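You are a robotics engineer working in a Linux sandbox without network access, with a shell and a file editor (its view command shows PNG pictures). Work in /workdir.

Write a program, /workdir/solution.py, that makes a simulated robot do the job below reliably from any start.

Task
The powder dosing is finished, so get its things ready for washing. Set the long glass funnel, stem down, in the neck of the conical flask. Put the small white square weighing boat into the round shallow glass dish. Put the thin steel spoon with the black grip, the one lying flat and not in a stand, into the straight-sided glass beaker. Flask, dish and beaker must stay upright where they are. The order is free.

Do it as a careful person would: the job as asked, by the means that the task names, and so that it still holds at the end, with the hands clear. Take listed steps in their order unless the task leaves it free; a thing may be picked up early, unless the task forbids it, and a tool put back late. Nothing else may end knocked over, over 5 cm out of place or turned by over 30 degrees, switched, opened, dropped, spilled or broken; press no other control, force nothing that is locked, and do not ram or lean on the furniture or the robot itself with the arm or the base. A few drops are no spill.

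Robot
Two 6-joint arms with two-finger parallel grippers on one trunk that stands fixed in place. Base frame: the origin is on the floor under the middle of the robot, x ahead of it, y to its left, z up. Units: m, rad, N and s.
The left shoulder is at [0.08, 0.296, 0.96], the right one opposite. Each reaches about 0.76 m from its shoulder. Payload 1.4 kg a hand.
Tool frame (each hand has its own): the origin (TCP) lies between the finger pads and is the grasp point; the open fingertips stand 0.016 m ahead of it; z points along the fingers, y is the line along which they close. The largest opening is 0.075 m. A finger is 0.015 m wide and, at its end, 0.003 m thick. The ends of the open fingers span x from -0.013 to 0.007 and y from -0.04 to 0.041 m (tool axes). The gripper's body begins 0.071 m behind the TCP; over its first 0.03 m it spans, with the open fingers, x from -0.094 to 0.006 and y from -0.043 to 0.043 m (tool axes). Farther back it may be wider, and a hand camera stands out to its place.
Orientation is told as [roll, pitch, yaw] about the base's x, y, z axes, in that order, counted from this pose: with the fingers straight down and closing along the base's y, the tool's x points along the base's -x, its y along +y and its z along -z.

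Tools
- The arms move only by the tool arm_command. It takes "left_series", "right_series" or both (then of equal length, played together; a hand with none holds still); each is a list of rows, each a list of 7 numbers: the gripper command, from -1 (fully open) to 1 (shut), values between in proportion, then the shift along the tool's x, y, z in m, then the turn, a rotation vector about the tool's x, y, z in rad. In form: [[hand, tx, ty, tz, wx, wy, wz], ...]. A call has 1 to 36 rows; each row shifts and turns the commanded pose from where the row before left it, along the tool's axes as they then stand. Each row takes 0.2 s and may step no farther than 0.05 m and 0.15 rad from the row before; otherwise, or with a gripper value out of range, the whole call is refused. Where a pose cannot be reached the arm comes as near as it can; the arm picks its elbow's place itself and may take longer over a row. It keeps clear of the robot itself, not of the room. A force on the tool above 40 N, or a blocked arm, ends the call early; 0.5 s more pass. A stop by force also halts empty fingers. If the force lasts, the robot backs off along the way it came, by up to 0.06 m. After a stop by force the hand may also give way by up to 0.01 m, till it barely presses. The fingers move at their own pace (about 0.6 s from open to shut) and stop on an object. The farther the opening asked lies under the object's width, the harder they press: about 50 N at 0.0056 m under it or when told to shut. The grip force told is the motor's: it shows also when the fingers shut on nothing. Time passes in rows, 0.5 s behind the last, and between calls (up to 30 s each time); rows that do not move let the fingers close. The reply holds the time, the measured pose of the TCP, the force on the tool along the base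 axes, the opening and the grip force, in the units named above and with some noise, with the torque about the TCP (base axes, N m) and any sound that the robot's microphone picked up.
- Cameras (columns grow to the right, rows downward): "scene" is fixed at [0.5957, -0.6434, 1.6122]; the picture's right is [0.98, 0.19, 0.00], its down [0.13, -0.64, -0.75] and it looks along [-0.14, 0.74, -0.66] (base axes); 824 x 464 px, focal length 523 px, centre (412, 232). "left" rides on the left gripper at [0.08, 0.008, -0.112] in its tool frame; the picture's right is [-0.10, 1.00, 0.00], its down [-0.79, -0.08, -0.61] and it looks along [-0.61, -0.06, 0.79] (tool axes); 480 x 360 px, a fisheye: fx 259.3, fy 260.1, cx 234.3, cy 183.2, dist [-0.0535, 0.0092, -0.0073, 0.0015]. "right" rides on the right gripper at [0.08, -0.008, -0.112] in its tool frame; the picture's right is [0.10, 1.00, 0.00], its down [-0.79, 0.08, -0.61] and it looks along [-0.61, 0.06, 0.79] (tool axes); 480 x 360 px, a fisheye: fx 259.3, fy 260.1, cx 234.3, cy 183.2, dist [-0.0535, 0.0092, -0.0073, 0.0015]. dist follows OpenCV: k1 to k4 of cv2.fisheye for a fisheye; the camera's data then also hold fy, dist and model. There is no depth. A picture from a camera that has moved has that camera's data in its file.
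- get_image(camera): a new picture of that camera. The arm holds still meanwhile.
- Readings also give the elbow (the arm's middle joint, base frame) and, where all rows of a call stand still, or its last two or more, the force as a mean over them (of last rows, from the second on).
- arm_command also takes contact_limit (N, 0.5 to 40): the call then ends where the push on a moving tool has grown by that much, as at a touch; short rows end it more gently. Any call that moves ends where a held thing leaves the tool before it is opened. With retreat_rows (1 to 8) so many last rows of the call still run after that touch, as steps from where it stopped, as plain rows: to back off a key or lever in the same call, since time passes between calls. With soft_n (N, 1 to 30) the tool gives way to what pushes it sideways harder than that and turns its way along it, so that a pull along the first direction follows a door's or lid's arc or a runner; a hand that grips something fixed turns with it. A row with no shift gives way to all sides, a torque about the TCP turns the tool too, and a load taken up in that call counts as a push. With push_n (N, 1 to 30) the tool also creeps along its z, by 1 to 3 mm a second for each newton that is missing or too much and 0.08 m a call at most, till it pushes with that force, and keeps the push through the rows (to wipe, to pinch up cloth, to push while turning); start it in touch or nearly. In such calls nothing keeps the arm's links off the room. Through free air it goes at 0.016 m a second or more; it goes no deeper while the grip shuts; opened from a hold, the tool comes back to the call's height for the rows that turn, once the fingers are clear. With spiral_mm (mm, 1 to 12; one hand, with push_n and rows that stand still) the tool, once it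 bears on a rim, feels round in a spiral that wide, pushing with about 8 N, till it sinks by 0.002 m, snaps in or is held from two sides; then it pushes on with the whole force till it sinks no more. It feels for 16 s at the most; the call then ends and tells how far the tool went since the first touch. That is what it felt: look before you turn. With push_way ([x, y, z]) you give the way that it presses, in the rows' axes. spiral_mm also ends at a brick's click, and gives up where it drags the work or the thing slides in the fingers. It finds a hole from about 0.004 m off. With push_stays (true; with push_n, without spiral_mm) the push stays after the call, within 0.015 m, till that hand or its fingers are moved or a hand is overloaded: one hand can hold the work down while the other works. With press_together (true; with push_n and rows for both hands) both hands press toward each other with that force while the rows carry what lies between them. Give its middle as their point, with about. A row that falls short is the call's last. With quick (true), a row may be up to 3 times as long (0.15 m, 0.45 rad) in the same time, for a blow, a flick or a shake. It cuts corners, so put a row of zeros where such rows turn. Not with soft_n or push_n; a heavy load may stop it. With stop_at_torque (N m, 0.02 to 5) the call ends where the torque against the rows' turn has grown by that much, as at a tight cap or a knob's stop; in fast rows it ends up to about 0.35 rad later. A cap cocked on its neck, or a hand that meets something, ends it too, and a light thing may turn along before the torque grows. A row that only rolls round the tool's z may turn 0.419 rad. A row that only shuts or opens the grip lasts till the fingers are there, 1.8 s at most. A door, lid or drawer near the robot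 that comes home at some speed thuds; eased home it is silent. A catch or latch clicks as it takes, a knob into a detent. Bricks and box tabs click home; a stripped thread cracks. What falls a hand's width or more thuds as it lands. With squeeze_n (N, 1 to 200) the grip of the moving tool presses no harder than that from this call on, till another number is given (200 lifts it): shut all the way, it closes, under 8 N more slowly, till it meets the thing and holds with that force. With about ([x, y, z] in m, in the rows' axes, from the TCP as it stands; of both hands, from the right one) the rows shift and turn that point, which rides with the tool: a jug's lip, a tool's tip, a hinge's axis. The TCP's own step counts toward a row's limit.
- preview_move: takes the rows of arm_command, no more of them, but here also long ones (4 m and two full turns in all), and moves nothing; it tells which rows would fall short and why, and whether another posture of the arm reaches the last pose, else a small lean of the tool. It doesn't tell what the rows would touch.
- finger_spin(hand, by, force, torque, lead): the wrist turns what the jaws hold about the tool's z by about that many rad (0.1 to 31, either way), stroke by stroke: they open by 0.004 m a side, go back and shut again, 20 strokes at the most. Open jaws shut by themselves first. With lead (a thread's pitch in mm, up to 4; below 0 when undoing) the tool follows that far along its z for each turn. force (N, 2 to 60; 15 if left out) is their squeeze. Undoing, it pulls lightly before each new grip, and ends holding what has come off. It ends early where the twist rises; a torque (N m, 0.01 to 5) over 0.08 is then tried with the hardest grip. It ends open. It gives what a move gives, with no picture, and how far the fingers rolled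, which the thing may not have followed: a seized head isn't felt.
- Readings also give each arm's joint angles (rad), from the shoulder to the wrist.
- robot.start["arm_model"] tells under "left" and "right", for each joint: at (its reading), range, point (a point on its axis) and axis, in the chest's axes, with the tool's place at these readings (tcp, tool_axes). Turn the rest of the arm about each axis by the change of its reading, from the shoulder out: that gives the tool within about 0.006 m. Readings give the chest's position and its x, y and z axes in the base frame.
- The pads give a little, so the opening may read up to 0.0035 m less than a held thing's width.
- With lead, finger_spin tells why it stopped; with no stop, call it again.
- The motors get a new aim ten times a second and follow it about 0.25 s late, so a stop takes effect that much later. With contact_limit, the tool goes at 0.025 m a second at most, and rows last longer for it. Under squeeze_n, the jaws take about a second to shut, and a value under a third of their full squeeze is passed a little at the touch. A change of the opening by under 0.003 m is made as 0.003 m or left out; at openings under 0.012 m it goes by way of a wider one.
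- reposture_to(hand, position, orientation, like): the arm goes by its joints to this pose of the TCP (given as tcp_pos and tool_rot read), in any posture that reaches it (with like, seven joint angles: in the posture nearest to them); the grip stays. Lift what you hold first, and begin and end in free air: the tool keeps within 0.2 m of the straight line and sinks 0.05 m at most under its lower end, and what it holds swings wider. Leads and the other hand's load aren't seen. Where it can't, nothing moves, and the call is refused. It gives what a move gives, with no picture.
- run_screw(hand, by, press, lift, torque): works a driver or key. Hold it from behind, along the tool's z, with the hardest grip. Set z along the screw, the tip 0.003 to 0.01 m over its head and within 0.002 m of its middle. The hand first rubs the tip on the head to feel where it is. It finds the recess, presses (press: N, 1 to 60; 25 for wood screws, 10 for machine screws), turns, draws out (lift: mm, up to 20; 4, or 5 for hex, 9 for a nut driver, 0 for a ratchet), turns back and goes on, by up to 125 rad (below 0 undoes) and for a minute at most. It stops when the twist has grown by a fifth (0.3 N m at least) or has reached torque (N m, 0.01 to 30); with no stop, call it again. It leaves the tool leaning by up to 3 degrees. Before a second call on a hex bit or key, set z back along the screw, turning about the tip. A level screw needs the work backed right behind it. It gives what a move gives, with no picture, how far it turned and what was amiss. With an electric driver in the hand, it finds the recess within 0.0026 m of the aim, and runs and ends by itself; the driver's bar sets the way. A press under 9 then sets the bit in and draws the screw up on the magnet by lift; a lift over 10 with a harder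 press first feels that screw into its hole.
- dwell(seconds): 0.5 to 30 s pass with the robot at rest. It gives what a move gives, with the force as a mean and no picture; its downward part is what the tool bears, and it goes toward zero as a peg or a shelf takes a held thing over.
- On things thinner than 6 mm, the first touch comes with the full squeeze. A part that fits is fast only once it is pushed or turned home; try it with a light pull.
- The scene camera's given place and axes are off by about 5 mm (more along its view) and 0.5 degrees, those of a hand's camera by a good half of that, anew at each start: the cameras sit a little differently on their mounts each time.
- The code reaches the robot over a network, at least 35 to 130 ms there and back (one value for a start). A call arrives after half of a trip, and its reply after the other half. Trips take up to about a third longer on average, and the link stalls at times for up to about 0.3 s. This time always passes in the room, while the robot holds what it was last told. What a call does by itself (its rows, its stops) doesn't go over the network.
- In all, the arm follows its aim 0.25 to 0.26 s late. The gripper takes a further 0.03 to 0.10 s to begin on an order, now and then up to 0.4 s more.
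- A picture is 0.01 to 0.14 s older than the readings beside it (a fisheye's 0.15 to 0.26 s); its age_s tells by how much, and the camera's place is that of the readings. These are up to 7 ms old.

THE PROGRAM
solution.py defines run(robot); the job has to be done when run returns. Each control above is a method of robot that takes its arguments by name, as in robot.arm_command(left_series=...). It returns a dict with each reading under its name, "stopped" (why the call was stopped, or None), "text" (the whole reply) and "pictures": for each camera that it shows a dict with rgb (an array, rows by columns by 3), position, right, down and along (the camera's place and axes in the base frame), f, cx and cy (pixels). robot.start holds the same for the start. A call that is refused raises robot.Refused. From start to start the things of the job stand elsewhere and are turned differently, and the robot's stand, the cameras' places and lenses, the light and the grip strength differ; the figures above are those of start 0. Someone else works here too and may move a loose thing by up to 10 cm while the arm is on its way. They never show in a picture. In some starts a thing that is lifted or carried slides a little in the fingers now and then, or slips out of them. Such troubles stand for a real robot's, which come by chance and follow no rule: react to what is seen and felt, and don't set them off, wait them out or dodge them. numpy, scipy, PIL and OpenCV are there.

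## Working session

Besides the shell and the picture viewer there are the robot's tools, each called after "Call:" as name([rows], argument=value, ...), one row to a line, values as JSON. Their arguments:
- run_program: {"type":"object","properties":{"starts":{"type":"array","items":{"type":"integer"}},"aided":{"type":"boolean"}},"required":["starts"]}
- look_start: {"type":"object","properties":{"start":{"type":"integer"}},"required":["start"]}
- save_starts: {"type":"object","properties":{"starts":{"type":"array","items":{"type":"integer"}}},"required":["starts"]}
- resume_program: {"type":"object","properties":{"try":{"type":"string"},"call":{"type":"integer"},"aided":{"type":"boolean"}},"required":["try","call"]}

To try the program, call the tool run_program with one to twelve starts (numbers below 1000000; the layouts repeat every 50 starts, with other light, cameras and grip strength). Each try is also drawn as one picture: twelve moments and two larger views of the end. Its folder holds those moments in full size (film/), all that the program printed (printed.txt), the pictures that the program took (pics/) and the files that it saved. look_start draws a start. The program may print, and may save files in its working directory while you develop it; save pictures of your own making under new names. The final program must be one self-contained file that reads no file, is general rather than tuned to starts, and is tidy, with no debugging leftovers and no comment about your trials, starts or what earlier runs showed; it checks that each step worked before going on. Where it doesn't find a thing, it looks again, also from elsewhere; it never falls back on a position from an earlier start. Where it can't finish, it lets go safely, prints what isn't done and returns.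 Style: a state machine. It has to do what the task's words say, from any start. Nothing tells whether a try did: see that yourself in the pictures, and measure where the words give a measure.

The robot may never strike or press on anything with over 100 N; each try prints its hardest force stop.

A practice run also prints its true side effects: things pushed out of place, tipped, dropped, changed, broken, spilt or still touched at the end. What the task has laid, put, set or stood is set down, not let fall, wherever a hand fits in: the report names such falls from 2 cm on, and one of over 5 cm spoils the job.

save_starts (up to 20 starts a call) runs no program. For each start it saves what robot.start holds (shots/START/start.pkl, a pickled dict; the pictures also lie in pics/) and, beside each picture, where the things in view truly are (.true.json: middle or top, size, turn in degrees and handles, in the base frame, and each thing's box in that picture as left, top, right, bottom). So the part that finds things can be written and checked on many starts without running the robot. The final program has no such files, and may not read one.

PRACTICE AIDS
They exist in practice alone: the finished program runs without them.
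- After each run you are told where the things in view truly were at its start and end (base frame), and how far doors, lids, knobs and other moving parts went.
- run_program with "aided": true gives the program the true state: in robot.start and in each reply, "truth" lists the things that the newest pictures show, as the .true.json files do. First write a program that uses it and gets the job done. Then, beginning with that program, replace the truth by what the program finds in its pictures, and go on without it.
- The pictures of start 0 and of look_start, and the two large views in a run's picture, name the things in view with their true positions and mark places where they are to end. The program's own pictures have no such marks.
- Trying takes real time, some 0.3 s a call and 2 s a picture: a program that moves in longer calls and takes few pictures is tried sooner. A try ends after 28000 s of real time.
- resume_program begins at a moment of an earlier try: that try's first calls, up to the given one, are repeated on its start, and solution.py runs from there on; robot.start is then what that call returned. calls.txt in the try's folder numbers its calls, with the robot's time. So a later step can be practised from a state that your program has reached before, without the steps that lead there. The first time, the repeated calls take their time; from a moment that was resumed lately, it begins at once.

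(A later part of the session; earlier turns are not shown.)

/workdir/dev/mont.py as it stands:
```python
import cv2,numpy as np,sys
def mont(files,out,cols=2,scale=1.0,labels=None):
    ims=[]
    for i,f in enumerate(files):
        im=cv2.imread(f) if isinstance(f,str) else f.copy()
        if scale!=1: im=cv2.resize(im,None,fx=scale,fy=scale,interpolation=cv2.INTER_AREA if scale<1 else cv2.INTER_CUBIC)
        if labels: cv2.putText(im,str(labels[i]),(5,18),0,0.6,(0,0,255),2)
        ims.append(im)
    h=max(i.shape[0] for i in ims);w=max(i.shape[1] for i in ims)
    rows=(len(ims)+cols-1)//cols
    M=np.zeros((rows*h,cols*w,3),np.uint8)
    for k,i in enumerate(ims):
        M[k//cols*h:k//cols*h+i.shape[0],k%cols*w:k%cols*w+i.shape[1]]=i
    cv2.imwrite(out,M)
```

View /workdir/dev/m0.png

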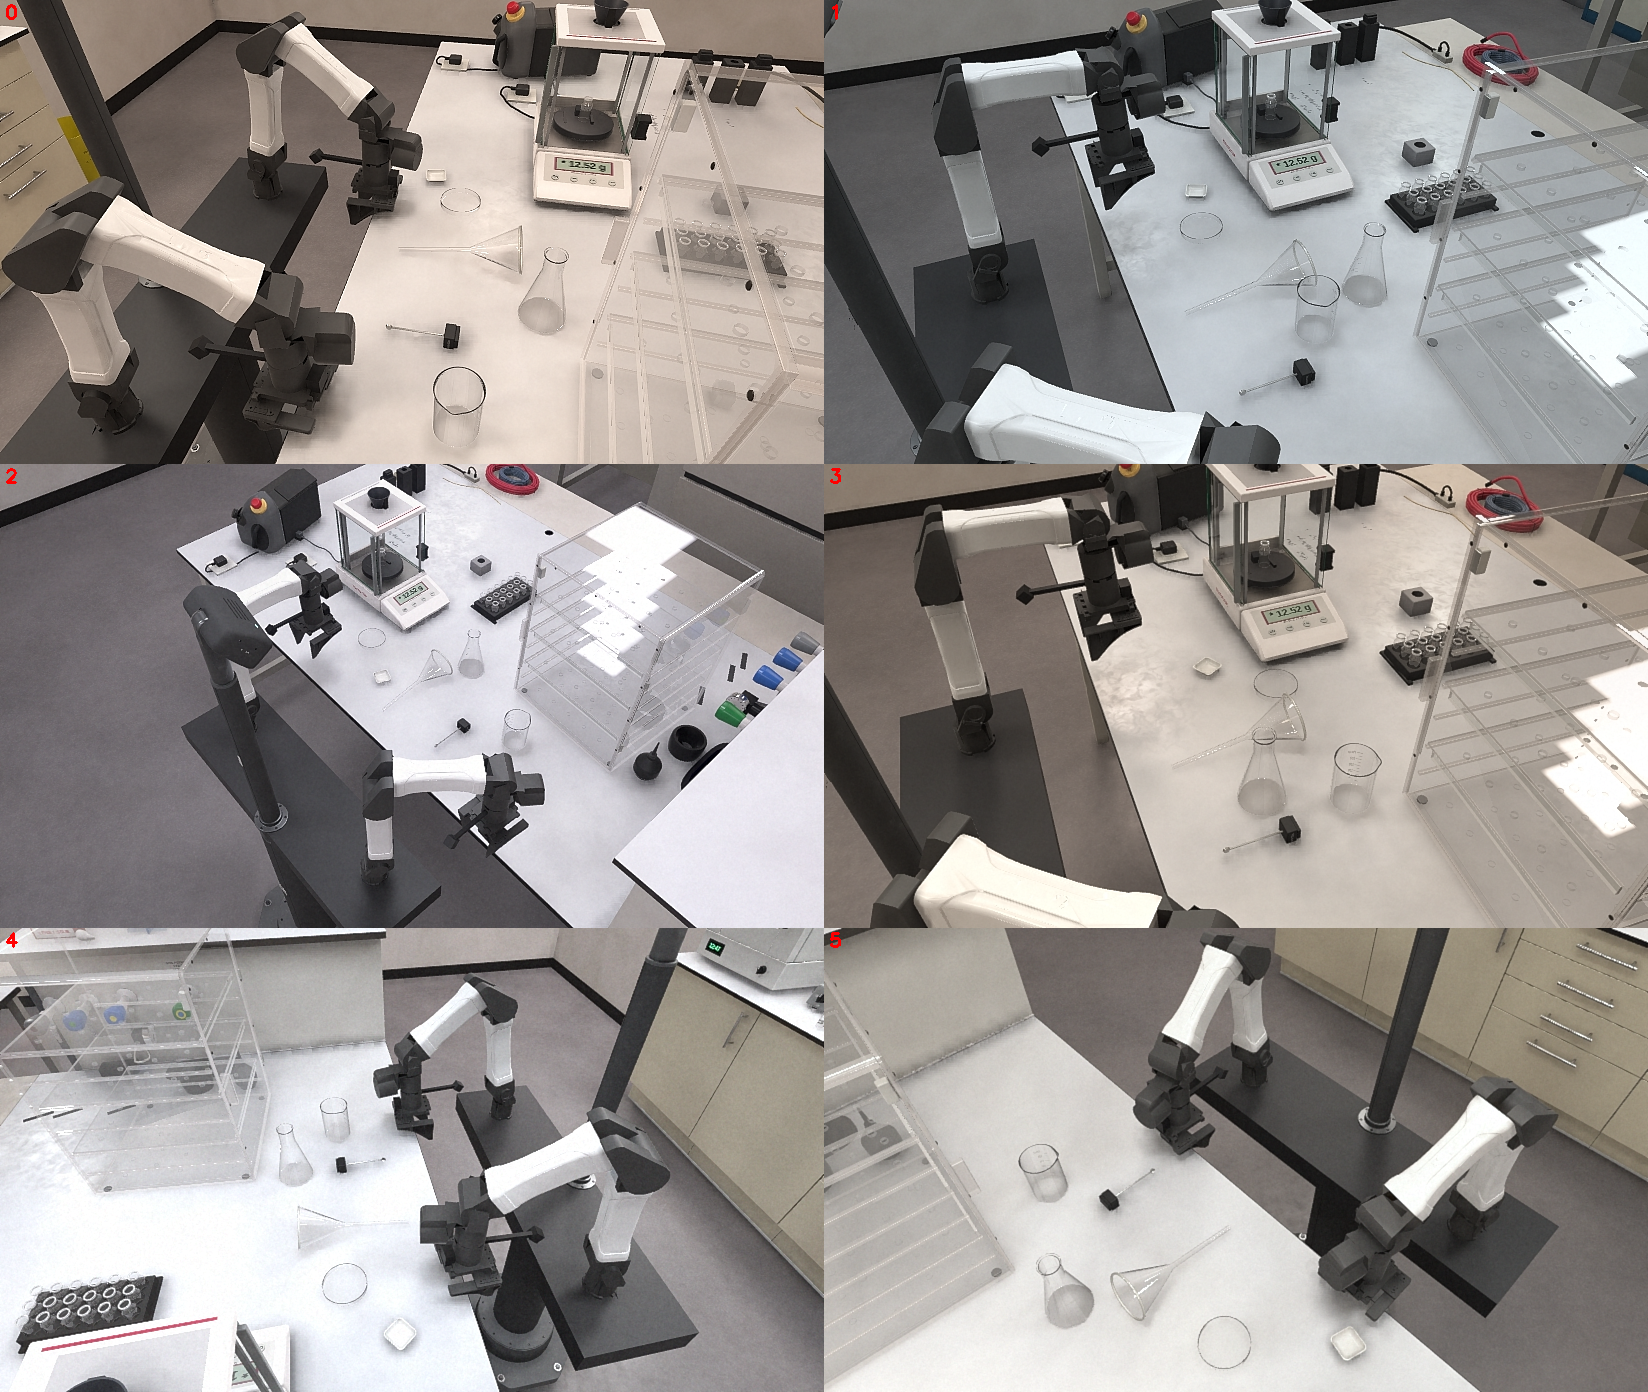

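View /workdir/dev/m1.png

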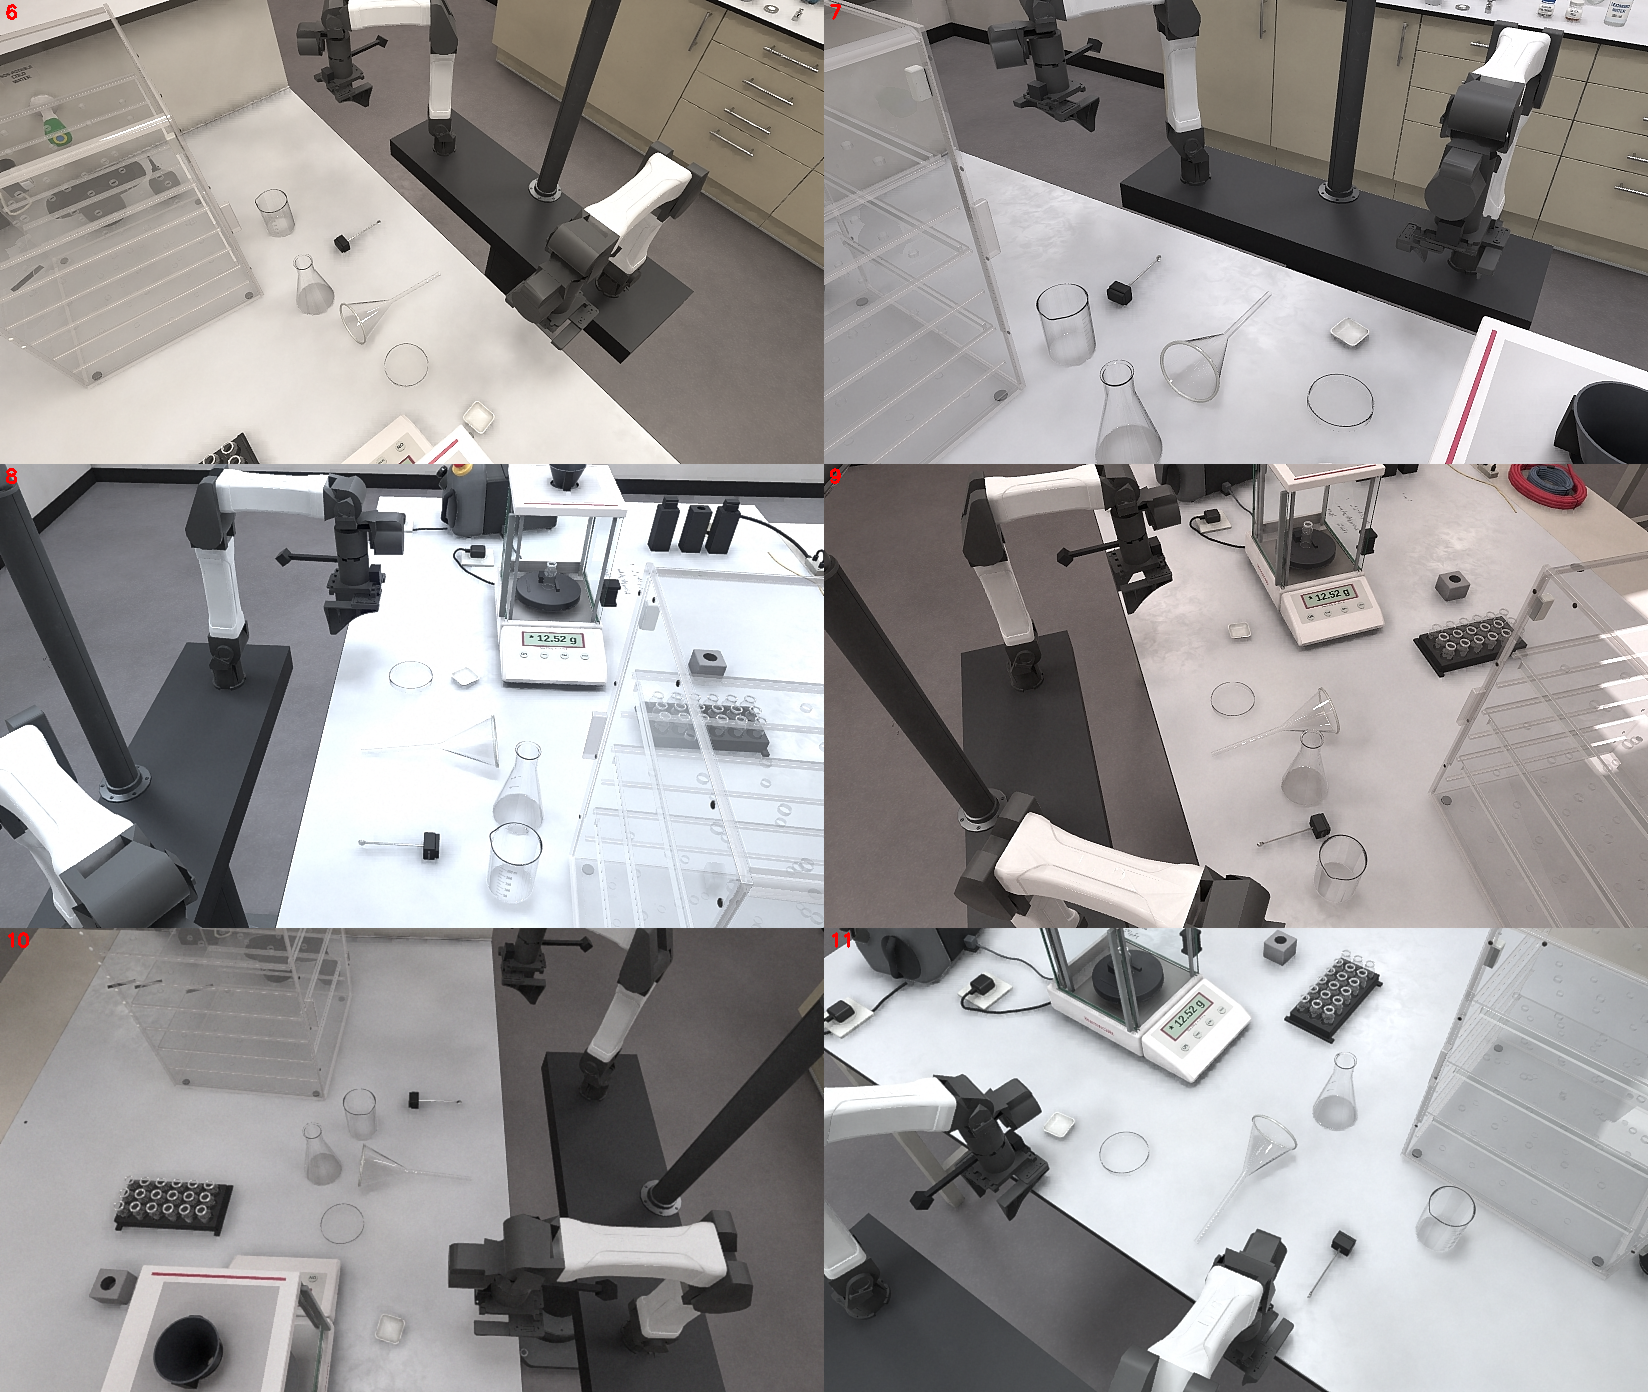

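```bash
cd /workdir/dev; cat > truth.py <<'E'
import json,pickle,numpy as np
N={'glass funnel':'funnel','conical flask':'flask','white weighing boat':'boat','petri dish':'dish','powder spoon':'spoon','lab beaker':'beaker'}
def load(i):
    s=pickle.load(open(f'/workdir/shots/{i}/start.pkl','rb'))
    T={}
    for c in ('left','right','scene'):
        for t in json.load(open(f'/workdir/shots/{i}/pics/000_{c}.true.json'))['things']:
            T[N.get(t['name'],t['name'])]=t
    return s,T
E
python3 -c "
from truth import *
for i in range(40):
    s,T=load(i)
    print(i,' '.join(f'{k}:({T[k][\"centre\"][0]:.3f},{T[k][\"centre\"][1]:.3f})' if k in T else k+':none' for k in N.values()),T['funnel']['yaw'],T['spoon']['yaw'],T['boat']['foot_top_z'][0],s['left_tcp_pos'],s['chest position'][2], T.get('balance power key',{}).get('centre'))
"
python3 -c "
from truth import *
from mont import *
ims=[]
for i,k in [(0,'funnel'),(7,'funnel'),(8,'funnel'),(0,'spoon'),(7,'spoon'),(8,'spoon'),(7,'boat'),(7,'flask'),(7,'beaker')]:
    s,T=load(i); b=T[k]['box']; im=s['pictures']['scene']['rgb'][...,::-1]
    c=im[max(0,b[1]-10):b[3]+10,max(0,b[0]-10):b[2]+10]
    sc=min(540/c.shape[1],400/c.shape[0]); ims.append(cv2.resize(c,None,fx=sc,fy=sc,interpolation=cv2.INTER_CUBIC))
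mont(ims,'z.png',cols=3)
"
```

```text
0 funnel:(0.545,0.100) flask:(0.707,-0.013) boat:(0.462,0.361) dish:(0.530,0.272) spoon:(0.510,-0.100) beaker:(0.586,-0.249) 180.0 -179.0 0.91 [0.3006, 0.2433, 0.8846] 0.9602 [0.727, 0.345, 0.959]
1 funnel:(0.495,0.050) flask:(0.704,-0.015) boat:(0.519,0.387) dish:(0.485,0.261) spoon:(0.460,-0.150) beaker:(0.574,-0.067) 180.0 -179.0 0.91 [0.3045, 0.3006, 1.032] 0.9601 [0.677, 0.295, 0.959]
2 funnel:(0.495,0.050) flask:(0.692,0.004) boat:(0.460,0.150) dish:(0.538,0.296) spoon:(0.460,-0.150) beaker:(0.587,-0.273) 180.0 -179.0 0.91 [0.3055, 0.3022, 1.0329] 0.96 [0.677, 0.295, 0.959]
3 funnel:(0.495,0.050) flask:(0.500,-0.064) boat:(0.529,0.286) dish:(0.635,0.180) spoon:(0.460,-0.150) beaker:(0.637,-0.122) 180.0 -179.0 0.91 [0.3055, 0.2999, 1.0322] 0.9599 [0.677, 0.295, 0.959]
4 funnel:(0.545,0.100) flask:(0.672,-0.106) boat:(0.493,0.347) dish:(0.581,0.229) spoon:(0.510,-0.100) beaker:(0.558,-0.241) 180.0 -179.0 0.91 [0.2989, 0.2442, 0.8869] 0.9602 [0.727, 0.345, 0.959]
5 funnel:(0.545,0.000) flask:(0.734,-0.078) boat:(0.443,0.298) dish:(0.589,0.157) spoon:(0.510,-0.200) beaker:(0.621,-0.314) 180.0 -179.0 0.91 [0.2993, 0.2442, 0.8851] 0.96 [0.727, 0.245, 0.959]
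6 funnel:(0.495,0.050) flask:(0.632,-0.074) boat:(0.527,0.337) dish:(0.571,0.174) spoon:(0.460,-0.150) beaker:(0.594,-0.301) 180.0 -179.0 0.91 [0.3062, 0.3003, 1.0334] 0.9602 [0.677, 0.295, 0.959]
7 funnel:(0.495,0.050) flask:(0.725,0.033) boat:(0.398,0.196) dish:(0.527,0.234) spoon:(0.460,-0.150) beaker:(0.630,-0.146) 180.0 -179.0 0.91 [0.3029, 0.3002, 1.033] 0.9598 [0.677, 0.295, 0.959]
8 funnel:(0.495,0.050) flask:(0.647,-0.067) boat:(0.562,0.270) dish:(0.453,0.262) spoon:(0.460,-0.150) beaker:(0.625,-0.196) 180.0 -179.0 0.91 [0.3055, 0.3, 1.0328] 0.96 [0.677, 0.295, 0.959]
9 funnel:(0.495,-0.050) flask:(0.519,-0.162) boat:(0.531,0.244) dish:(0.456,0.059) spoon:(0.460,-0.250) beaker:(0.497,-0.342) 180.0 -179.0 0.91 [0.3025, 0.3016, 1.0331] 0.9599 [0.677, 0.195, 0.959]
10 funnel:(0.495,0.000) flask:(0.700,-0.015) boat:(0.533,0.319) dish:(0.642,0.118) spoon:(0.460,-0.200) beaker:(0.623,-0.127) 180.0 -179.0 0.91 [0.3065, 0.2995, 1.0329] 0.9597 [0.677, 0.245, 0.959]
11 funnel:(0.545,-0.100) flask:(0.791,-0.152) boat:(0.474,0.245) dish:(0.494,0.106) spoon:(0.510,-0.300) beaker:(0.669,-0.414) 180.0 -179.0 0.91 [0.2989, 0.2438, 0.8853] 0.9602 [0.727, 0.145, 0.959]
12 funnel:(0.495,0.000) flask:(0.701,0.006) boat:(0.578,0.221) dish:(0.479,0.219) spoon:(0.460,-0.200) beaker:(0.577,-0.306) 180.0 -179.0 0.91 [0.3052, 0.3001, 1.0332] 0.96 [0.677, 0.245, 0.959]
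13 funnel:(0.545,0.000) flask:(0.682,-0.214) boat:(0.437,0.317) dish:(0.699,0.136) spoon:(0.510,-0.200) beaker:(0.591,-0.336) 180.0 -179.0 0.91 [0.2994, 0.2441, 0.8851] 0.9601 [0.727, 0.245, 0.959]
14 funnel:(0.495,0.100) flask:(0.711,-0.023) boat:(0.399,0.257) dish:(0.549,0.299) spoon:(0.460,-0.100) beaker:(0.589,-0.252) 180.0 -179.0 0.91 [0.3061, 0.3001, 1.0338] 0.96 [0.677, 0.345, 0.959]
15 funnel:(0.545,-0.100) flask:(0.753,-0.189) boat:(0.434,0.203) dish:(0.481,0.021) spoon:(0.510,-0.300) beaker:(0.612,-0.374) 180.0 -179.0 0.91 [0.2977, 0.2459, 0.8876] 0.9601 [0.727, 0.145, 0.959]
16 funnel:(0.495,0.050) flask:(0.641,-0.074) boat:(0.551,0.346) dish:(0.459,0.174) spoon:(0.460,-0.150) beaker:(0.556,-0.236) 180.0 -179.0 0.91 [0.2989, 0.2461, 1.0336] 0.9599 [0.677, 0.295, 0.959]
17 funnel:(0.545,0.000) flask:(0.605,-0.117) boat:(0.603,0.264) dish:(0.469,0.116) spoon:(0.510,-0.200) beaker:(0.549,-0.329) 180.0 -179.0 0.91 [0.2956, 0.2439, 0.8878] 0.9599 [0.727, 0.245, 0.959]
18 funnel:(0.495,0.100) flask:(0.669,-0.007) boat:(0.393,0.255) dish:(0.529,0.351) spoon:(0.460,-0.100) beaker:(0.639,-0.213) 180.0 -179.0 0.91 [0.3059, 0.2994, 1.0337] 0.9601 [0.677, 0.345, 0.959]
19 funnel:(0.495,-0.050) flask:(0.685,-0.089) boat:(0.583,0.292) dish:(0.445,0.137) spoon:(0.460,-0.250) beaker:(0.610,-0.398) 180.0 -179.0 0.91 [0.3065, 0.3027, 1.0329] 0.96 [0.677, 0.195, 0.959]
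20 funnel:(0.545,0.100) flask:(0.735,0.089) boat:(0.407,0.334) dish:(0.609,0.299) spoon:(0.510,-0.100) beaker:(0.658,-0.174) 180.0 -179.0 0.91 [0.2998, 0.2434, 0.8852] 0.96 [0.727, 0.345, 0.959]
21 funnel:(0.545,0.000) flask:(0.646,-0.113) boat:(0.498,0.102) dish:(0.552,0.262) spoon:(0.510,-0.200) beaker:(0.678,-0.284) 180.0 -179.0 0.91 [0.3012, 0.2437, 0.885] 0.96 [0.727, 0.245, 0.959]
22 funnel:(0.495,0.000) flask:(0.691,-0.086) boat:(0.569,0.313) dish:(0.409,0.106) spoon:(0.460,-0.200) beaker:(0.552,-0.288) 180.0 -179.0 0.91 [0.3064, 0.3023, 1.0336] 0.9599 [0.677, 0.245, 0.959]
23 funnel:(0.495,0.050) flask:(0.618,-0.128) boat:(0.519,0.332) dish:(0.497,0.183) spoon:(0.460,-0.150) beaker:(0.625,-0.264) 180.0 -179.0 0.91 [0.3063, 0.3002, 1.0332] 0.9599 [0.677, 0.295, 0.959]
24 funnel:(0.545,0.050) flask:(0.748,-0.021) boat:(0.424,0.227) dish:(0.607,0.322) spoon:(0.510,-0.150) beaker:(0.653,-0.294) 180.0 -179.0 0.91 [0.2983, 0.2442, 0.8863] 0.9601 [0.727, 0.295, 0.959]
25 funnel:(0.545,0.100) flask:(0.695,-0.013) boat:(0.569,0.343) dish:(0.490,0.232) spoon:(0.510,-0.100) beaker:(0.522,-0.197) 180.0 -179.0 0.91 [0.2987, 0.2438, 0.8875] 0.96 [0.727, 0.345, 0.959]
26 funnel:(0.545,0.100) flask:(0.653,-0.060) boat:(0.525,0.296) dish:(0.634,0.225) spoon:(0.510,-0.100) beaker:(0.552,-0.243) 180.0 -179.0 0.91 [0.299, 0.2442, 0.8846] 0.96 [0.727, 0.345, 0.959]
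27 funnel:(0.495,0.050) flask:(0.736,-0.018) boat:(0.522,0.362) dish:(0.591,0.169) spoon:(0.460,-0.150) beaker:(0.473,-0.231) 180.0 -179.0 0.91 [0.3064, 0.3023, 1.0331] 0.96 None
28 funnel:(0.545,0.000) flask:(0.772,-0.080) boat:(0.497,0.276) dish:(0.563,0.154) spoon:(0.510,-0.200) beaker:(0.569,-0.323) 180.0 -179.0 0.91 [0.3001, 0.2457, 0.8854] 0.96 [0.727, 0.245, 0.959]
29 funnel:(0.495,0.050) flask:(0.581,-0.063) boat:(0.527,0.417) dish:(0.494,0.285) spoon:(0.460,-0.150) beaker:(0.590,-0.201) 180.0 -179.0 0.91 [0.3063, 0.302, 1.0334] 0.9601 [0.677, 0.295, 0.959]
30 funnel:(0.495,0.050) flask:(0.602,-0.129) boat:(0.474,0.370) dish:(0.608,0.185) spoon:(0.460,-0.150) beaker:(0.595,-0.325) 180.0 -179.0 0.91 [0.3054, 0.3011, 1.032] 0.96 None
31 funnel:(0.545,0.100) flask:(0.570,-0.015) boat:(0.429,0.395) dish:(0.584,0.225) spoon:(0.510,-0.100) beaker:(0.682,-0.136) 180.0 -179.0 0.91 [0.2989, 0.2488, 0.8874] 0.96 [0.727, 0.345, 0.959]
32 funnel:(0.495,0.100) flask:(0.703,0.047) boat:(0.565,0.339) dish:(0.594,0.223) spoon:(0.460,-0.100) beaker:(0.526,-0.194) 180.0 -179.0 0.91 [0.3052, 0.3003, 1.031] 0.96 [0.677, 0.345, 0.959]
33 funnel:(0.495,0.000) flask:(0.724,-0.068) boat:(0.574,0.308) dish:(0.421,0.102) spoon:(0.460,-0.200) beaker:(0.518,-0.316) 180.0 -179.0 0.91 [0.306, 0.3028, 1.0334] 0.9603 [0.677, 0.245, 0.959]
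34 funnel:(0.495,-0.050) flask:(0.596,-0.261) boat:(0.412,0.257) dish:(0.442,0.101) spoon:(0.460,-0.250) beaker:(0.624,-0.375) 180.0 -179.0 0.91 [0.3056, 0.302, 1.0331] 0.9601 [0.677, 0.195, 0.959]
35 funnel:(0.495,0.050) flask:(0.529,-0.059) boat:(0.390,0.241) dish:(0.526,0.228) spoon:(0.460,-0.150) beaker:(0.625,-0.201) 180.0 -179.0 0.91 [0.3054, 0.3022, 1.033] 0.9601 None
36 funnel:(0.545,0.000) flask:(0.613,-0.108) boat:(0.497,0.119) dish:(0.621,0.124) spoon:(0.510,-0.200) beaker:(0.625,-0.327) 180.0 -179.0 0.91 [0.2997, 0.2455, 0.8847] 0.9599 [0.727, 0.245, 0.959]
37 funnel:(0.495,0.000) flask:(0.683,-0.026) boat:(0.537,0.359) dish:(0.589,0.120) spoon:(0.460,-0.200) beaker:(0.604,-0.174) 180.0 -179.0 0.91 [0.3051, 0.3011, 1.0329] 0.9601 [0.677, 0.245, 0.959]
38 funnel:(0.495,-0.050) flask:(0.691,-0.142) boat:(0.388,0.270) dish:(0.496,0.078) spoon:(0.460,-0.250) beaker:(0.592,-0.359) 180.0 -179.0 0.91 [0.3059, 0.3001, 1.0331] 0.96 [0.677, 0.195, 0.959]
39 funnel:(0.495,0.050) flask:(0.691,0.018) boat:(0.441,0.402) dish:(0.561,0.214) spoon:(0.460,-0.150) beaker:(0.639,-0.257) 180.0 -179.0 0.91 [0.3069, 0.3027, 1.0333] 0.9599 [0.677, 0.295, 0.959]
```

View /workdir/dev/z.png

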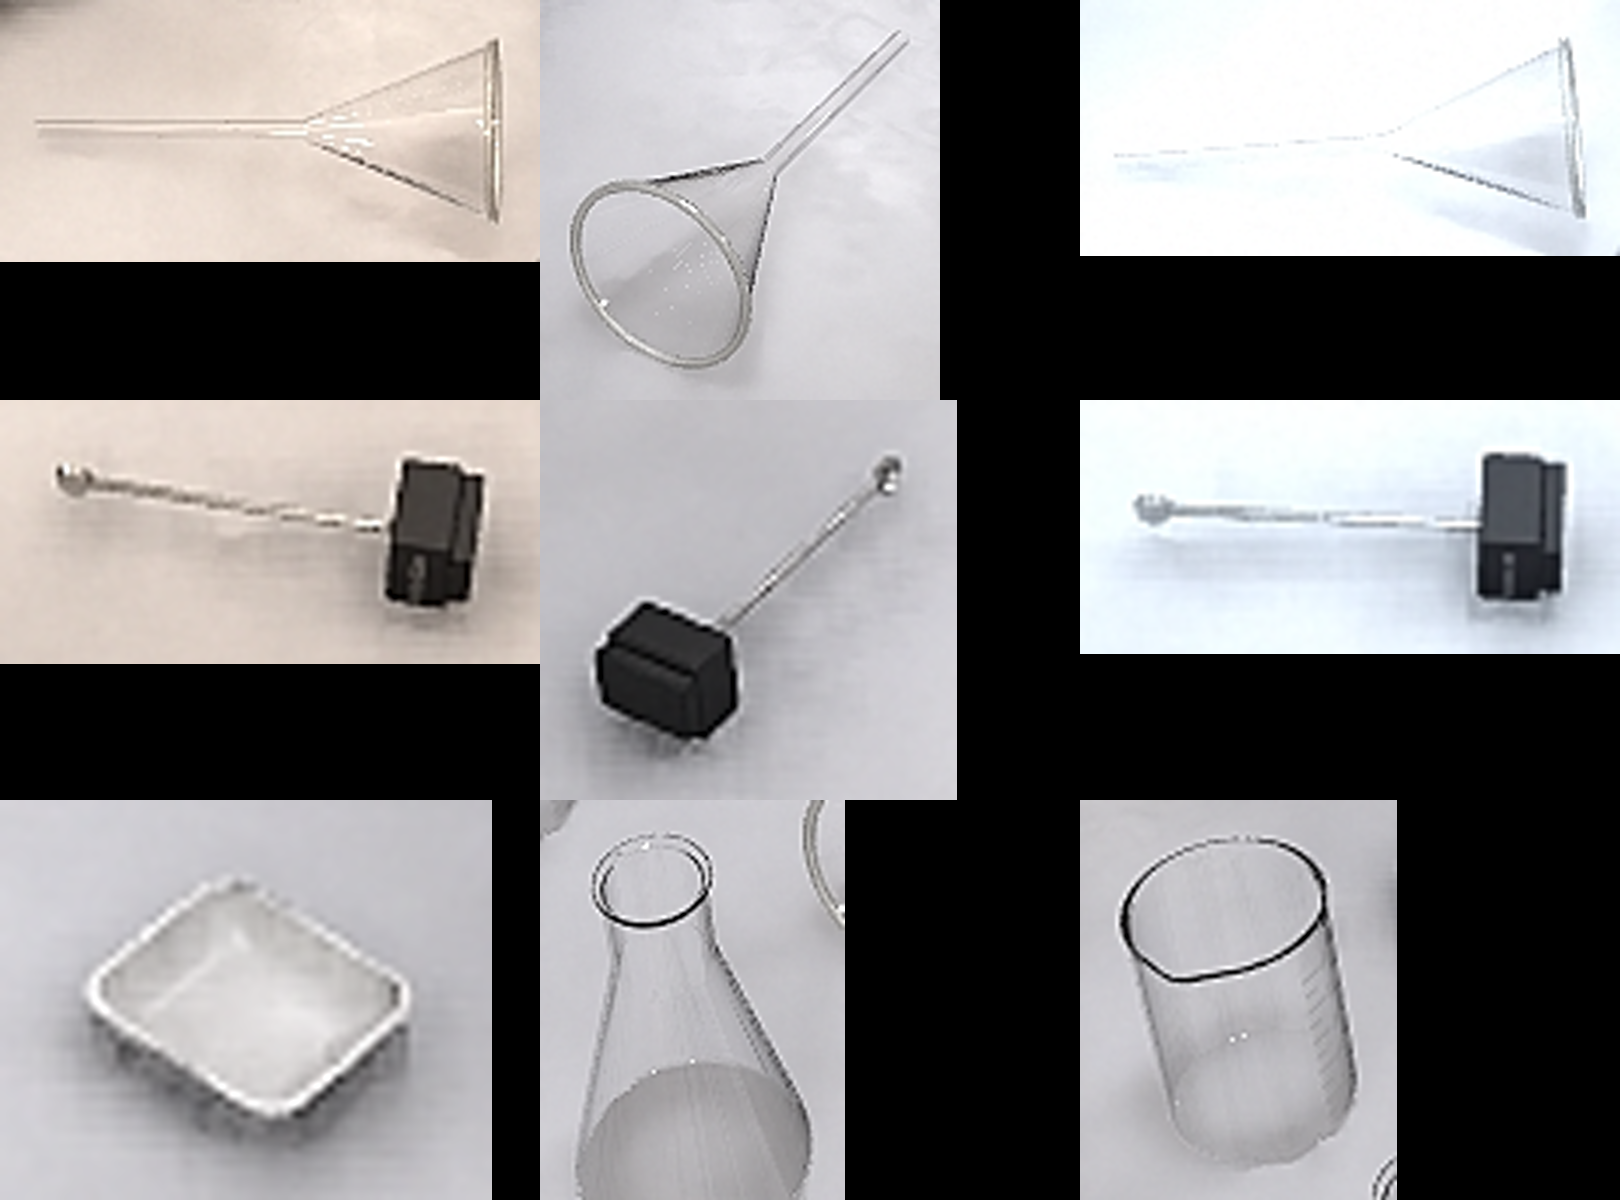

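```bash
cd /workdir/dev; python3 -c "
import importlib
for m in 'torch sklearn skimage numba matplotlib mujoco jax'.split():
    try: importlib.import_module(m); print(m,'yes')
    except Exception as e: print(m,'no')
"; which gcc g++ cc
cat > k0.py <<'E'
from truth import *
from scipy.spatial.transform import Rotation as Rot
np.set_printoptions(precision=4,suppress=True,linewidth=150)
def fk(m,q):
    R=np.eye(3);t=np.zeros(3);P=[];A=[]
    for i in range(7):
        p=np.array(m['point'][i]);a=np.array(m['axis'][i])
        P.append(R@p+t);A.append(R@a)
        if np.linalg.norm(a)<.5: continue
        r=Rot.from_rotvec(a/np.linalg.norm(a)*(q[i]-m['at'][i])).as_matrix()
        t=R@(p-r@p)+t;R=R@r
    return np.array(P),np.array(A),R@np.array(m['tcp'])+t,R@np.array(m['tool_axes']).T
for i in (0,1,11):
  s,T=load(i)
  for h in ('left','right'):
    P,A,t,R=fk(s['arm_model'][h],[0,0,0,0,0,np.pi/2,0])
    print(i,h,s[h+'_joint angles']);print(np.c_[P,A]) if i==0 else None;print(t,R.T.ravel())
E
python3 k0.py
```

```text
torch no
sklearn no
skimage no
numba no
matplotlib no
mujoco yes
jax no
0 left [0.192, 0.131, 0.0, 2.072, 0.929, 1.564, 0.192]
[[ 0.06    0.3    -0.0409  0.      0.     -1.    ]
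 [ 0.08    0.2999 -0.     -0.      1.      0.    ]
 [ 0.08    0.2999 -0.      0.      0.      0.    ]
 [ 0.08    0.2999  0.264  -0.      1.     -0.    ]
 [ 0.02    0.2999  0.509  -0.      1.      0.    ]
 [-0.0195  0.2999  0.583  -1.     -0.      0.0001]
 [ 0.0199  0.3     0.6183 -0.0001 -0.     -1.    ]]
[0.064  0.3    0.7493] [ 1.     -0.     -0.0001  0.      1.     -0.      0.0001  0.      1.    ]
0 right [0.19, 0.133, 0.0, 2.072, 0.932, 1.564, 0.192]
[[ 0.06   -0.3    -0.0409  0.      0.      1.    ]
 [ 0.08   -0.3     0.      0.      1.      0.    ]
 [ 0.08   -0.3     0.      0.      0.      0.    ]
 [ 0.08   -0.3     0.264   0.      1.      0.    ]
 [ 0.0199 -0.3     0.5091  0.      1.     -0.    ]
 [-0.0196 -0.3     0.5831  1.     -0.      0.0002]
 [ 0.02   -0.3     0.6184 -0.0002 -0.      1.    ]]
[ 0.0639 -0.3     0.7495] [ 1.     -0.0001  0.0002  0.0001  1.      0.     -0.0002 -0.      1.    ]
1 left [-0.005, 0.087, 0.0, 1.529, 1.534, 1.566, -0.003]
[0.064  0.3    0.7494] [ 1.      0.      0.      0.      1.     -0.0001  0.      0.0001  1.    ]
1 right [-0.632, 0.026, 0.0, 1.587, 1.536, 1.58, -0.623]
[ 0.064  -0.2999  0.7493] [ 1. -0. -0. -0.  1. -0. -0.  0.  1.]
11 left [0.194, 0.133, 0.0, 2.068, 0.939, 1.566, 0.192]
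[0.0641 0.3    0.7493] [ 1.      0.     -0.0001 -0.      1.      0.      0.0001 -0.      1.    ]
11 right [0.19, 0.133, 0.0, 2.072, 0.932, 1.564, 0.192]
[ 0.064  -0.3     0.7493] [ 1.     -0.0001 -0.      0.0001  1.     -0.0001  0.      0.0001  1.    ]which: no gcc in (/usr/local/sbin:/usr/local/bin:/usr/sbin:/usr/bin:/sbin:/bin)
which: no g++ in (/usr/local/sbin:/usr/local/bin:/usr/sbin:/usr/bin:/sbin:/bin)
which: no cc in (/usr/local/sbin:/usr/local/bin:/usr/sbin:/usr/bin:/sbin:/bin)
```

```bash
cd /workdir; cat > solution.py <<'E'
import numpy as np, pickle
from scipy.spatial.transform import Rotation as Rot
R0=np.diag([-1.,1,-1])
def pose(r,h): return np.array(r[h+'_tcp_pos']),Rot.from_euler('xyz',r[h+'_tool_rot']).as_matrix()@R0
def ori(yaw,tilt,roll=0): return Rot.from_euler('ZYX',[yaw,-tilt,roll],degrees=True).as_matrix()@R0
def rows(p0,Ra,p1,Rb,g,step=.04,ang=.12):
    w=Rot.from_matrix(Ra.T@Rb).as_rotvec()
    n=int(max(1,np.ceil(np.linalg.norm(p1-p0)/step),np.ceil(np.linalg.norm(w)/ang)))
    out=[];R=Ra
    for i in range(n):
        out.append([g,*map(float,R.T@(p1-p0)/n),*map(float,w/n)]);R=R@Rot.from_rotvec(w/n).as_matrix()
    return out
def run(robot):
    np.set_printoptions(precision=4,suppress=True)
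    r=robot.start;log=[r]
    cmd={h:pose(r,h) for h in('left','right')}
    def go(h,p,R,g=-1):
        p=np.array(p,float)
        r=robot.arm_command(**{h+'_series':rows(*cmd[h],p,R,g)});cmd[h]=(p,R)
        a,b=pose(r,h)
        print(h,'t',r['t'],'err',a-p,np.degrees(Rot.from_matrix(b@R.T).as_rotvec()),r[h+'_force'],r['stopped'],list(r['pictures']))
        return r
    def snap(*cams):
        for c in cams:
            x=robot.get_image(camera=c);x['cam']=c;log.append(x)
    for h,s in(('left',1),('right',-1)):
        r=go(h,[.3,.26*s,1.15],ori(0,0))
    print(r['text'])
    for k in range(3): go('right',[.3,-.26,1.15],ori(0,0))
    for k in range(3): go('right',[.3,-.26,1.153+.003*k],ori(0,0))
    snap('scene','left','right');print(log[-1]['text']);print(log[-1].keys())
    for h,s in(('left',1),('right',-1)):
        go(h,[.42,.26*s,1.17],ori(0,0));snap(h)
    snap('scene')
    for h,s in(('left',1),('right',-1)):
        go(h,[.46,.22*s,1.15],ori(-15*s,25));snap(h)
    snap('scene')
    go('left',[.35,.3,1.15],ori(0,0))
    go('right',[.5,0,1.13],ori(15,25));snap('right','scene')
    go('right',[.55,-.1,1.2],ori(20,90));snap('right','scene')
    go('right',[.55,-.2,1.2],ori(0,90),1);snap('right','scene')
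    go('right',[.5,-.2,1.2],ori(0,45),0);snap('right','scene')
    go('right',[.45,-.2,1.2],ori(60,0),-1);snap('right','scene')
    print(robot.preview_move(right_series=[[0,0,0,.5,0,0,0]])['text'])
    pickle.dump(log,open('log.pkl','wb'))
E
```

```text
(no output)
```

Call:
run_program(starts=[0], aided=true)

```text
start 0: the program ran to its end; ended at 25 s after 38 calls; force stops 0; side effects: none; picture: runs/003_start0/film.png
truly, at the start (base frame, m): glass funnel middle [0.545, 0.1, 0.934], turned 180.0 degrees; conical flask middle [0.707, -0.013, 0.982], turned 78.0 degrees; white weighing boat middle [0.462, 0.361, 0.915], turned 11.0 degrees; petri dish middle [0.53, 0.272, 0.917], turned -176.0 degrees; powder spoon middle [0.51, -0.1, 0.924], turned -179.0 degrees; lab beaker middle [0.586, -0.249, 0.957], turned 84.0 degrees; balance power key middle [0.727, 0.345, 0.959], slid to -0.0 (shut 0.0, open 0.002)
truly, at the end (base frame, m): glass funnel middle [0.545, 0.1, 0.934], turned 180.0 degrees; conical flask middle [0.707, -0.013, 0.982], turned 78.0 degrees; white weighing boat middle [0.462, 0.361, 0.915], turned 11.0 degrees; petri dish middle [0.53, 0.272, 0.917], turned -176.0 degrees; powder spoon middle [0.51, -0.1, 0.924], turned -179.0 degrees; lab beaker middle [0.586, -0.249, 0.957], turned 84.0 degrees; acrylic cabinet door middle [0.758, -0.282, 1.163], turned to 0.0 degrees (shut 0.0, open 100.0)
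truly, parts that move: balance power key slides from 0 (shut) to 2 (open) mm: -0 at the start, -0 to -0 on the way, -0 at the end; balance tare key slides from 0 (shut) to 2 (open) mm: -0 at the start, -0 to -0 on the way, -0 at the end; acrylic cabinet door turns from 0 (shut) to 100 (open) degrees: 0 at the start, 0 to 0 on the way, 0 at the end
p_pos: [0.2988, 0.2521, 1.0343]
left_tool_rot: [-0.007, -0.007, 0.002]
left_force: [-3.0, -0.8, -2.6]
left_torque: [-0.02, -0.05, 0.02]
left_opening: 0.0749
left_finger_force: 0.0
left_joint angles: [0.164, 0.068, 0.0, 1.538, 1.527, 1.564, 0.164]
left_elbow: [0.097, 0.294, 1.223]
right_tcp_pos: [0.2982, -0.2531, 1.0332]
right_tool_rot: [0.007, -0.002, -0.002]
right_force: [-3.6, 1.1, -3.1]
right_torque: [0.0, -0.03, -0.01]
right_opening: 0.0749
right_finger_force: 0.1
right_joint angles: [0.161, 0.07, 0.0, 1.541, 1.529, 1.564, 0.162]
right_elbow: [0.098, -0.294, 1.223]
right hand out of reach, approached as far as the arm can: row 5 (row 5: joint 4 at its end (1 is at the shoulder); short by 0.04 m and 0.0 rad)
right joints allow a turn about the tool's z of: [1.745, -2.269]
chest position: [0.0003, -0.0002, 0.9602]
chest axes: [[1.0, 0.0, 0.0], [0.0, 1.0, 0.0], [0.0, 0.0, 1.0]]
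right t 3.9 err [-0.0018  0.0069 -0.1168] [ 0.401  -0.115  -0.1142] [-3.0, 0.4, -2.6] None []
right t 4.6 err [-0.0017  0.0069 -0.1168] [ 0.401  -0.115  -0.1142] [-2.7, -0.6, -3.2] None []
right t 5.4 err [-0.0017  0.0069 -0.1168] [ 0.401  -0.115  -0.1142] [-2.2, -0.8, -3.7] None []
right t 6.2 err [-0.0016  0.0069 -0.1194] [ 0.4009 -0.1723 -0.114 ] [-1.6, -0.4, -2.8] None []
right t 7.0 err [-0.0016  0.0069 -0.1224] [ 0.4009 -0.1723 -0.114 ] [-2.4, 0.6, -0.9] None []
right t 7.8 err [-0.0013  0.0067 -0.1243] [ 0.4009 -0.1723 -0.114 ] [-2.3, 0.5, -2.3] None []
taken
dict_keys(['stopped', 'text', 'taken', 'truth', 'pictures', 'cam'])
left t 8.7 err [-0.1107 -0.0077 -0.1353] [-0.5149 -0.8027  0.111 ] [-1.0, 0.1, -0.6] None []
right t 9.5 err [-0.1212  0.0067 -0.1352] [ 0.4008 -0.2869 -0.1136] [-1.7, 0.3, -2.3] None []
left t 11.2 err [-0.1083 -0.0083 -0.1348] [-0.2398 -0.0945  0.1779] [5.8, -0.7, 2.0] None []
right t 12.9 err [-0.1194  0.0063 -0.1323] [ 0.3334 -0.248  -0.3824] [3.7, 0.7, 3.4] None []
left t 14.6 err [-0.1072 -0.0081 -0.1352] [-0.2877 -0.8017 -0.1739] [3.6, -1.5, 2.4] None []
right t 16.3 err [-0.1209  0.0058 -0.1279] [ 0.6826 -0.7462  0.2904] [-5.9, -7.2, -4.7] None []
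right t 18.9 err [-0.1202  0.0083 -0.1311] [ 0.39   -0.552  -0.0611] [2.6, 2.8, -0.5] None []
right t 20.3 err [-0.1197  0.0094 -0.1287] [ 0.5248 -1.0697  0.4011] [2.2, 2.4, -1.1] None []
right t 22.4 err [-0.1221  0.0067 -0.1333] [ 0.2804 -1.295   0.2868] [-1.9, -0.7, -2.7] None []
right t 25.2 err [-0.1133  0.0049 -0.1336] [  4.5808  -8.2499 -10.3779] [-2.5, -1.3, -3.6] None []
every row is in reach
```

```bash
cd /workdir; ls runs/003_start0 runs/003_start0/pics | head -70 | tr '\n' ' '; cat runs/003_start0/calls.txt | head -12; cd dev; python3 -c "
from mont import *
import pickle,glob
L=pickle.load(open('../runs/003_start0/log.pkl','rb'))
ims=[x['pictures'][x['cam']]['rgb'][...,::-1].copy() for x in L[1:] if x['cam']!='scene']
mont(ims[:9],'z.png',cols=3,labels=range(9))
ims=[x['pictures'][x['cam']]['rgb'][...,::-1].copy() for x in L[1:] if x['cam']=='scene']
mont(ims[2:],'z2.png',cols=2)
"
```

```text
runs/003_start0: calls.txt film film.png log.pkl pics printed.txt solution.py  runs/003_start0/pics: 000_left.json 000_left.png 000_right.json 000_right.png 000_scene.json 000_scene.png 010_scene.json 010_scene.png 011_left.json 011_left.png 012_right.json 012_right.png 014_left.json 014_left.png 016_right.json 016_right.png 017_scene.json 017_scene.png 019_left.json 019_left.png 021_right.json 021_right.png 022_scene.json 022_scene.png 025_right.json 025_right.png 026_scene.json 026_scene.png 028_right.json 028_right.png 029_scene.json 029_scene.png 031_right.json 031_right.png 032_scene.json 032_scene.png 034_right.json 034_right.png 035_scene.json 035_scene.png 037_right.json 037_right.png 038_scene.json 038_scene.png 1 1.6 s arm_command
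2 3.1 s arm_command
3 3.9 s arm_command
4 4.6 s arm_command
5 5.4 s arm_command
6 6.2 s arm_command
7 7.0 s arm_command
8 7.8 s arm_command
9 7.8 s get_image
10 7.9 s get_image
11 8.0 s get_image
12 8.7 s arm_command
```

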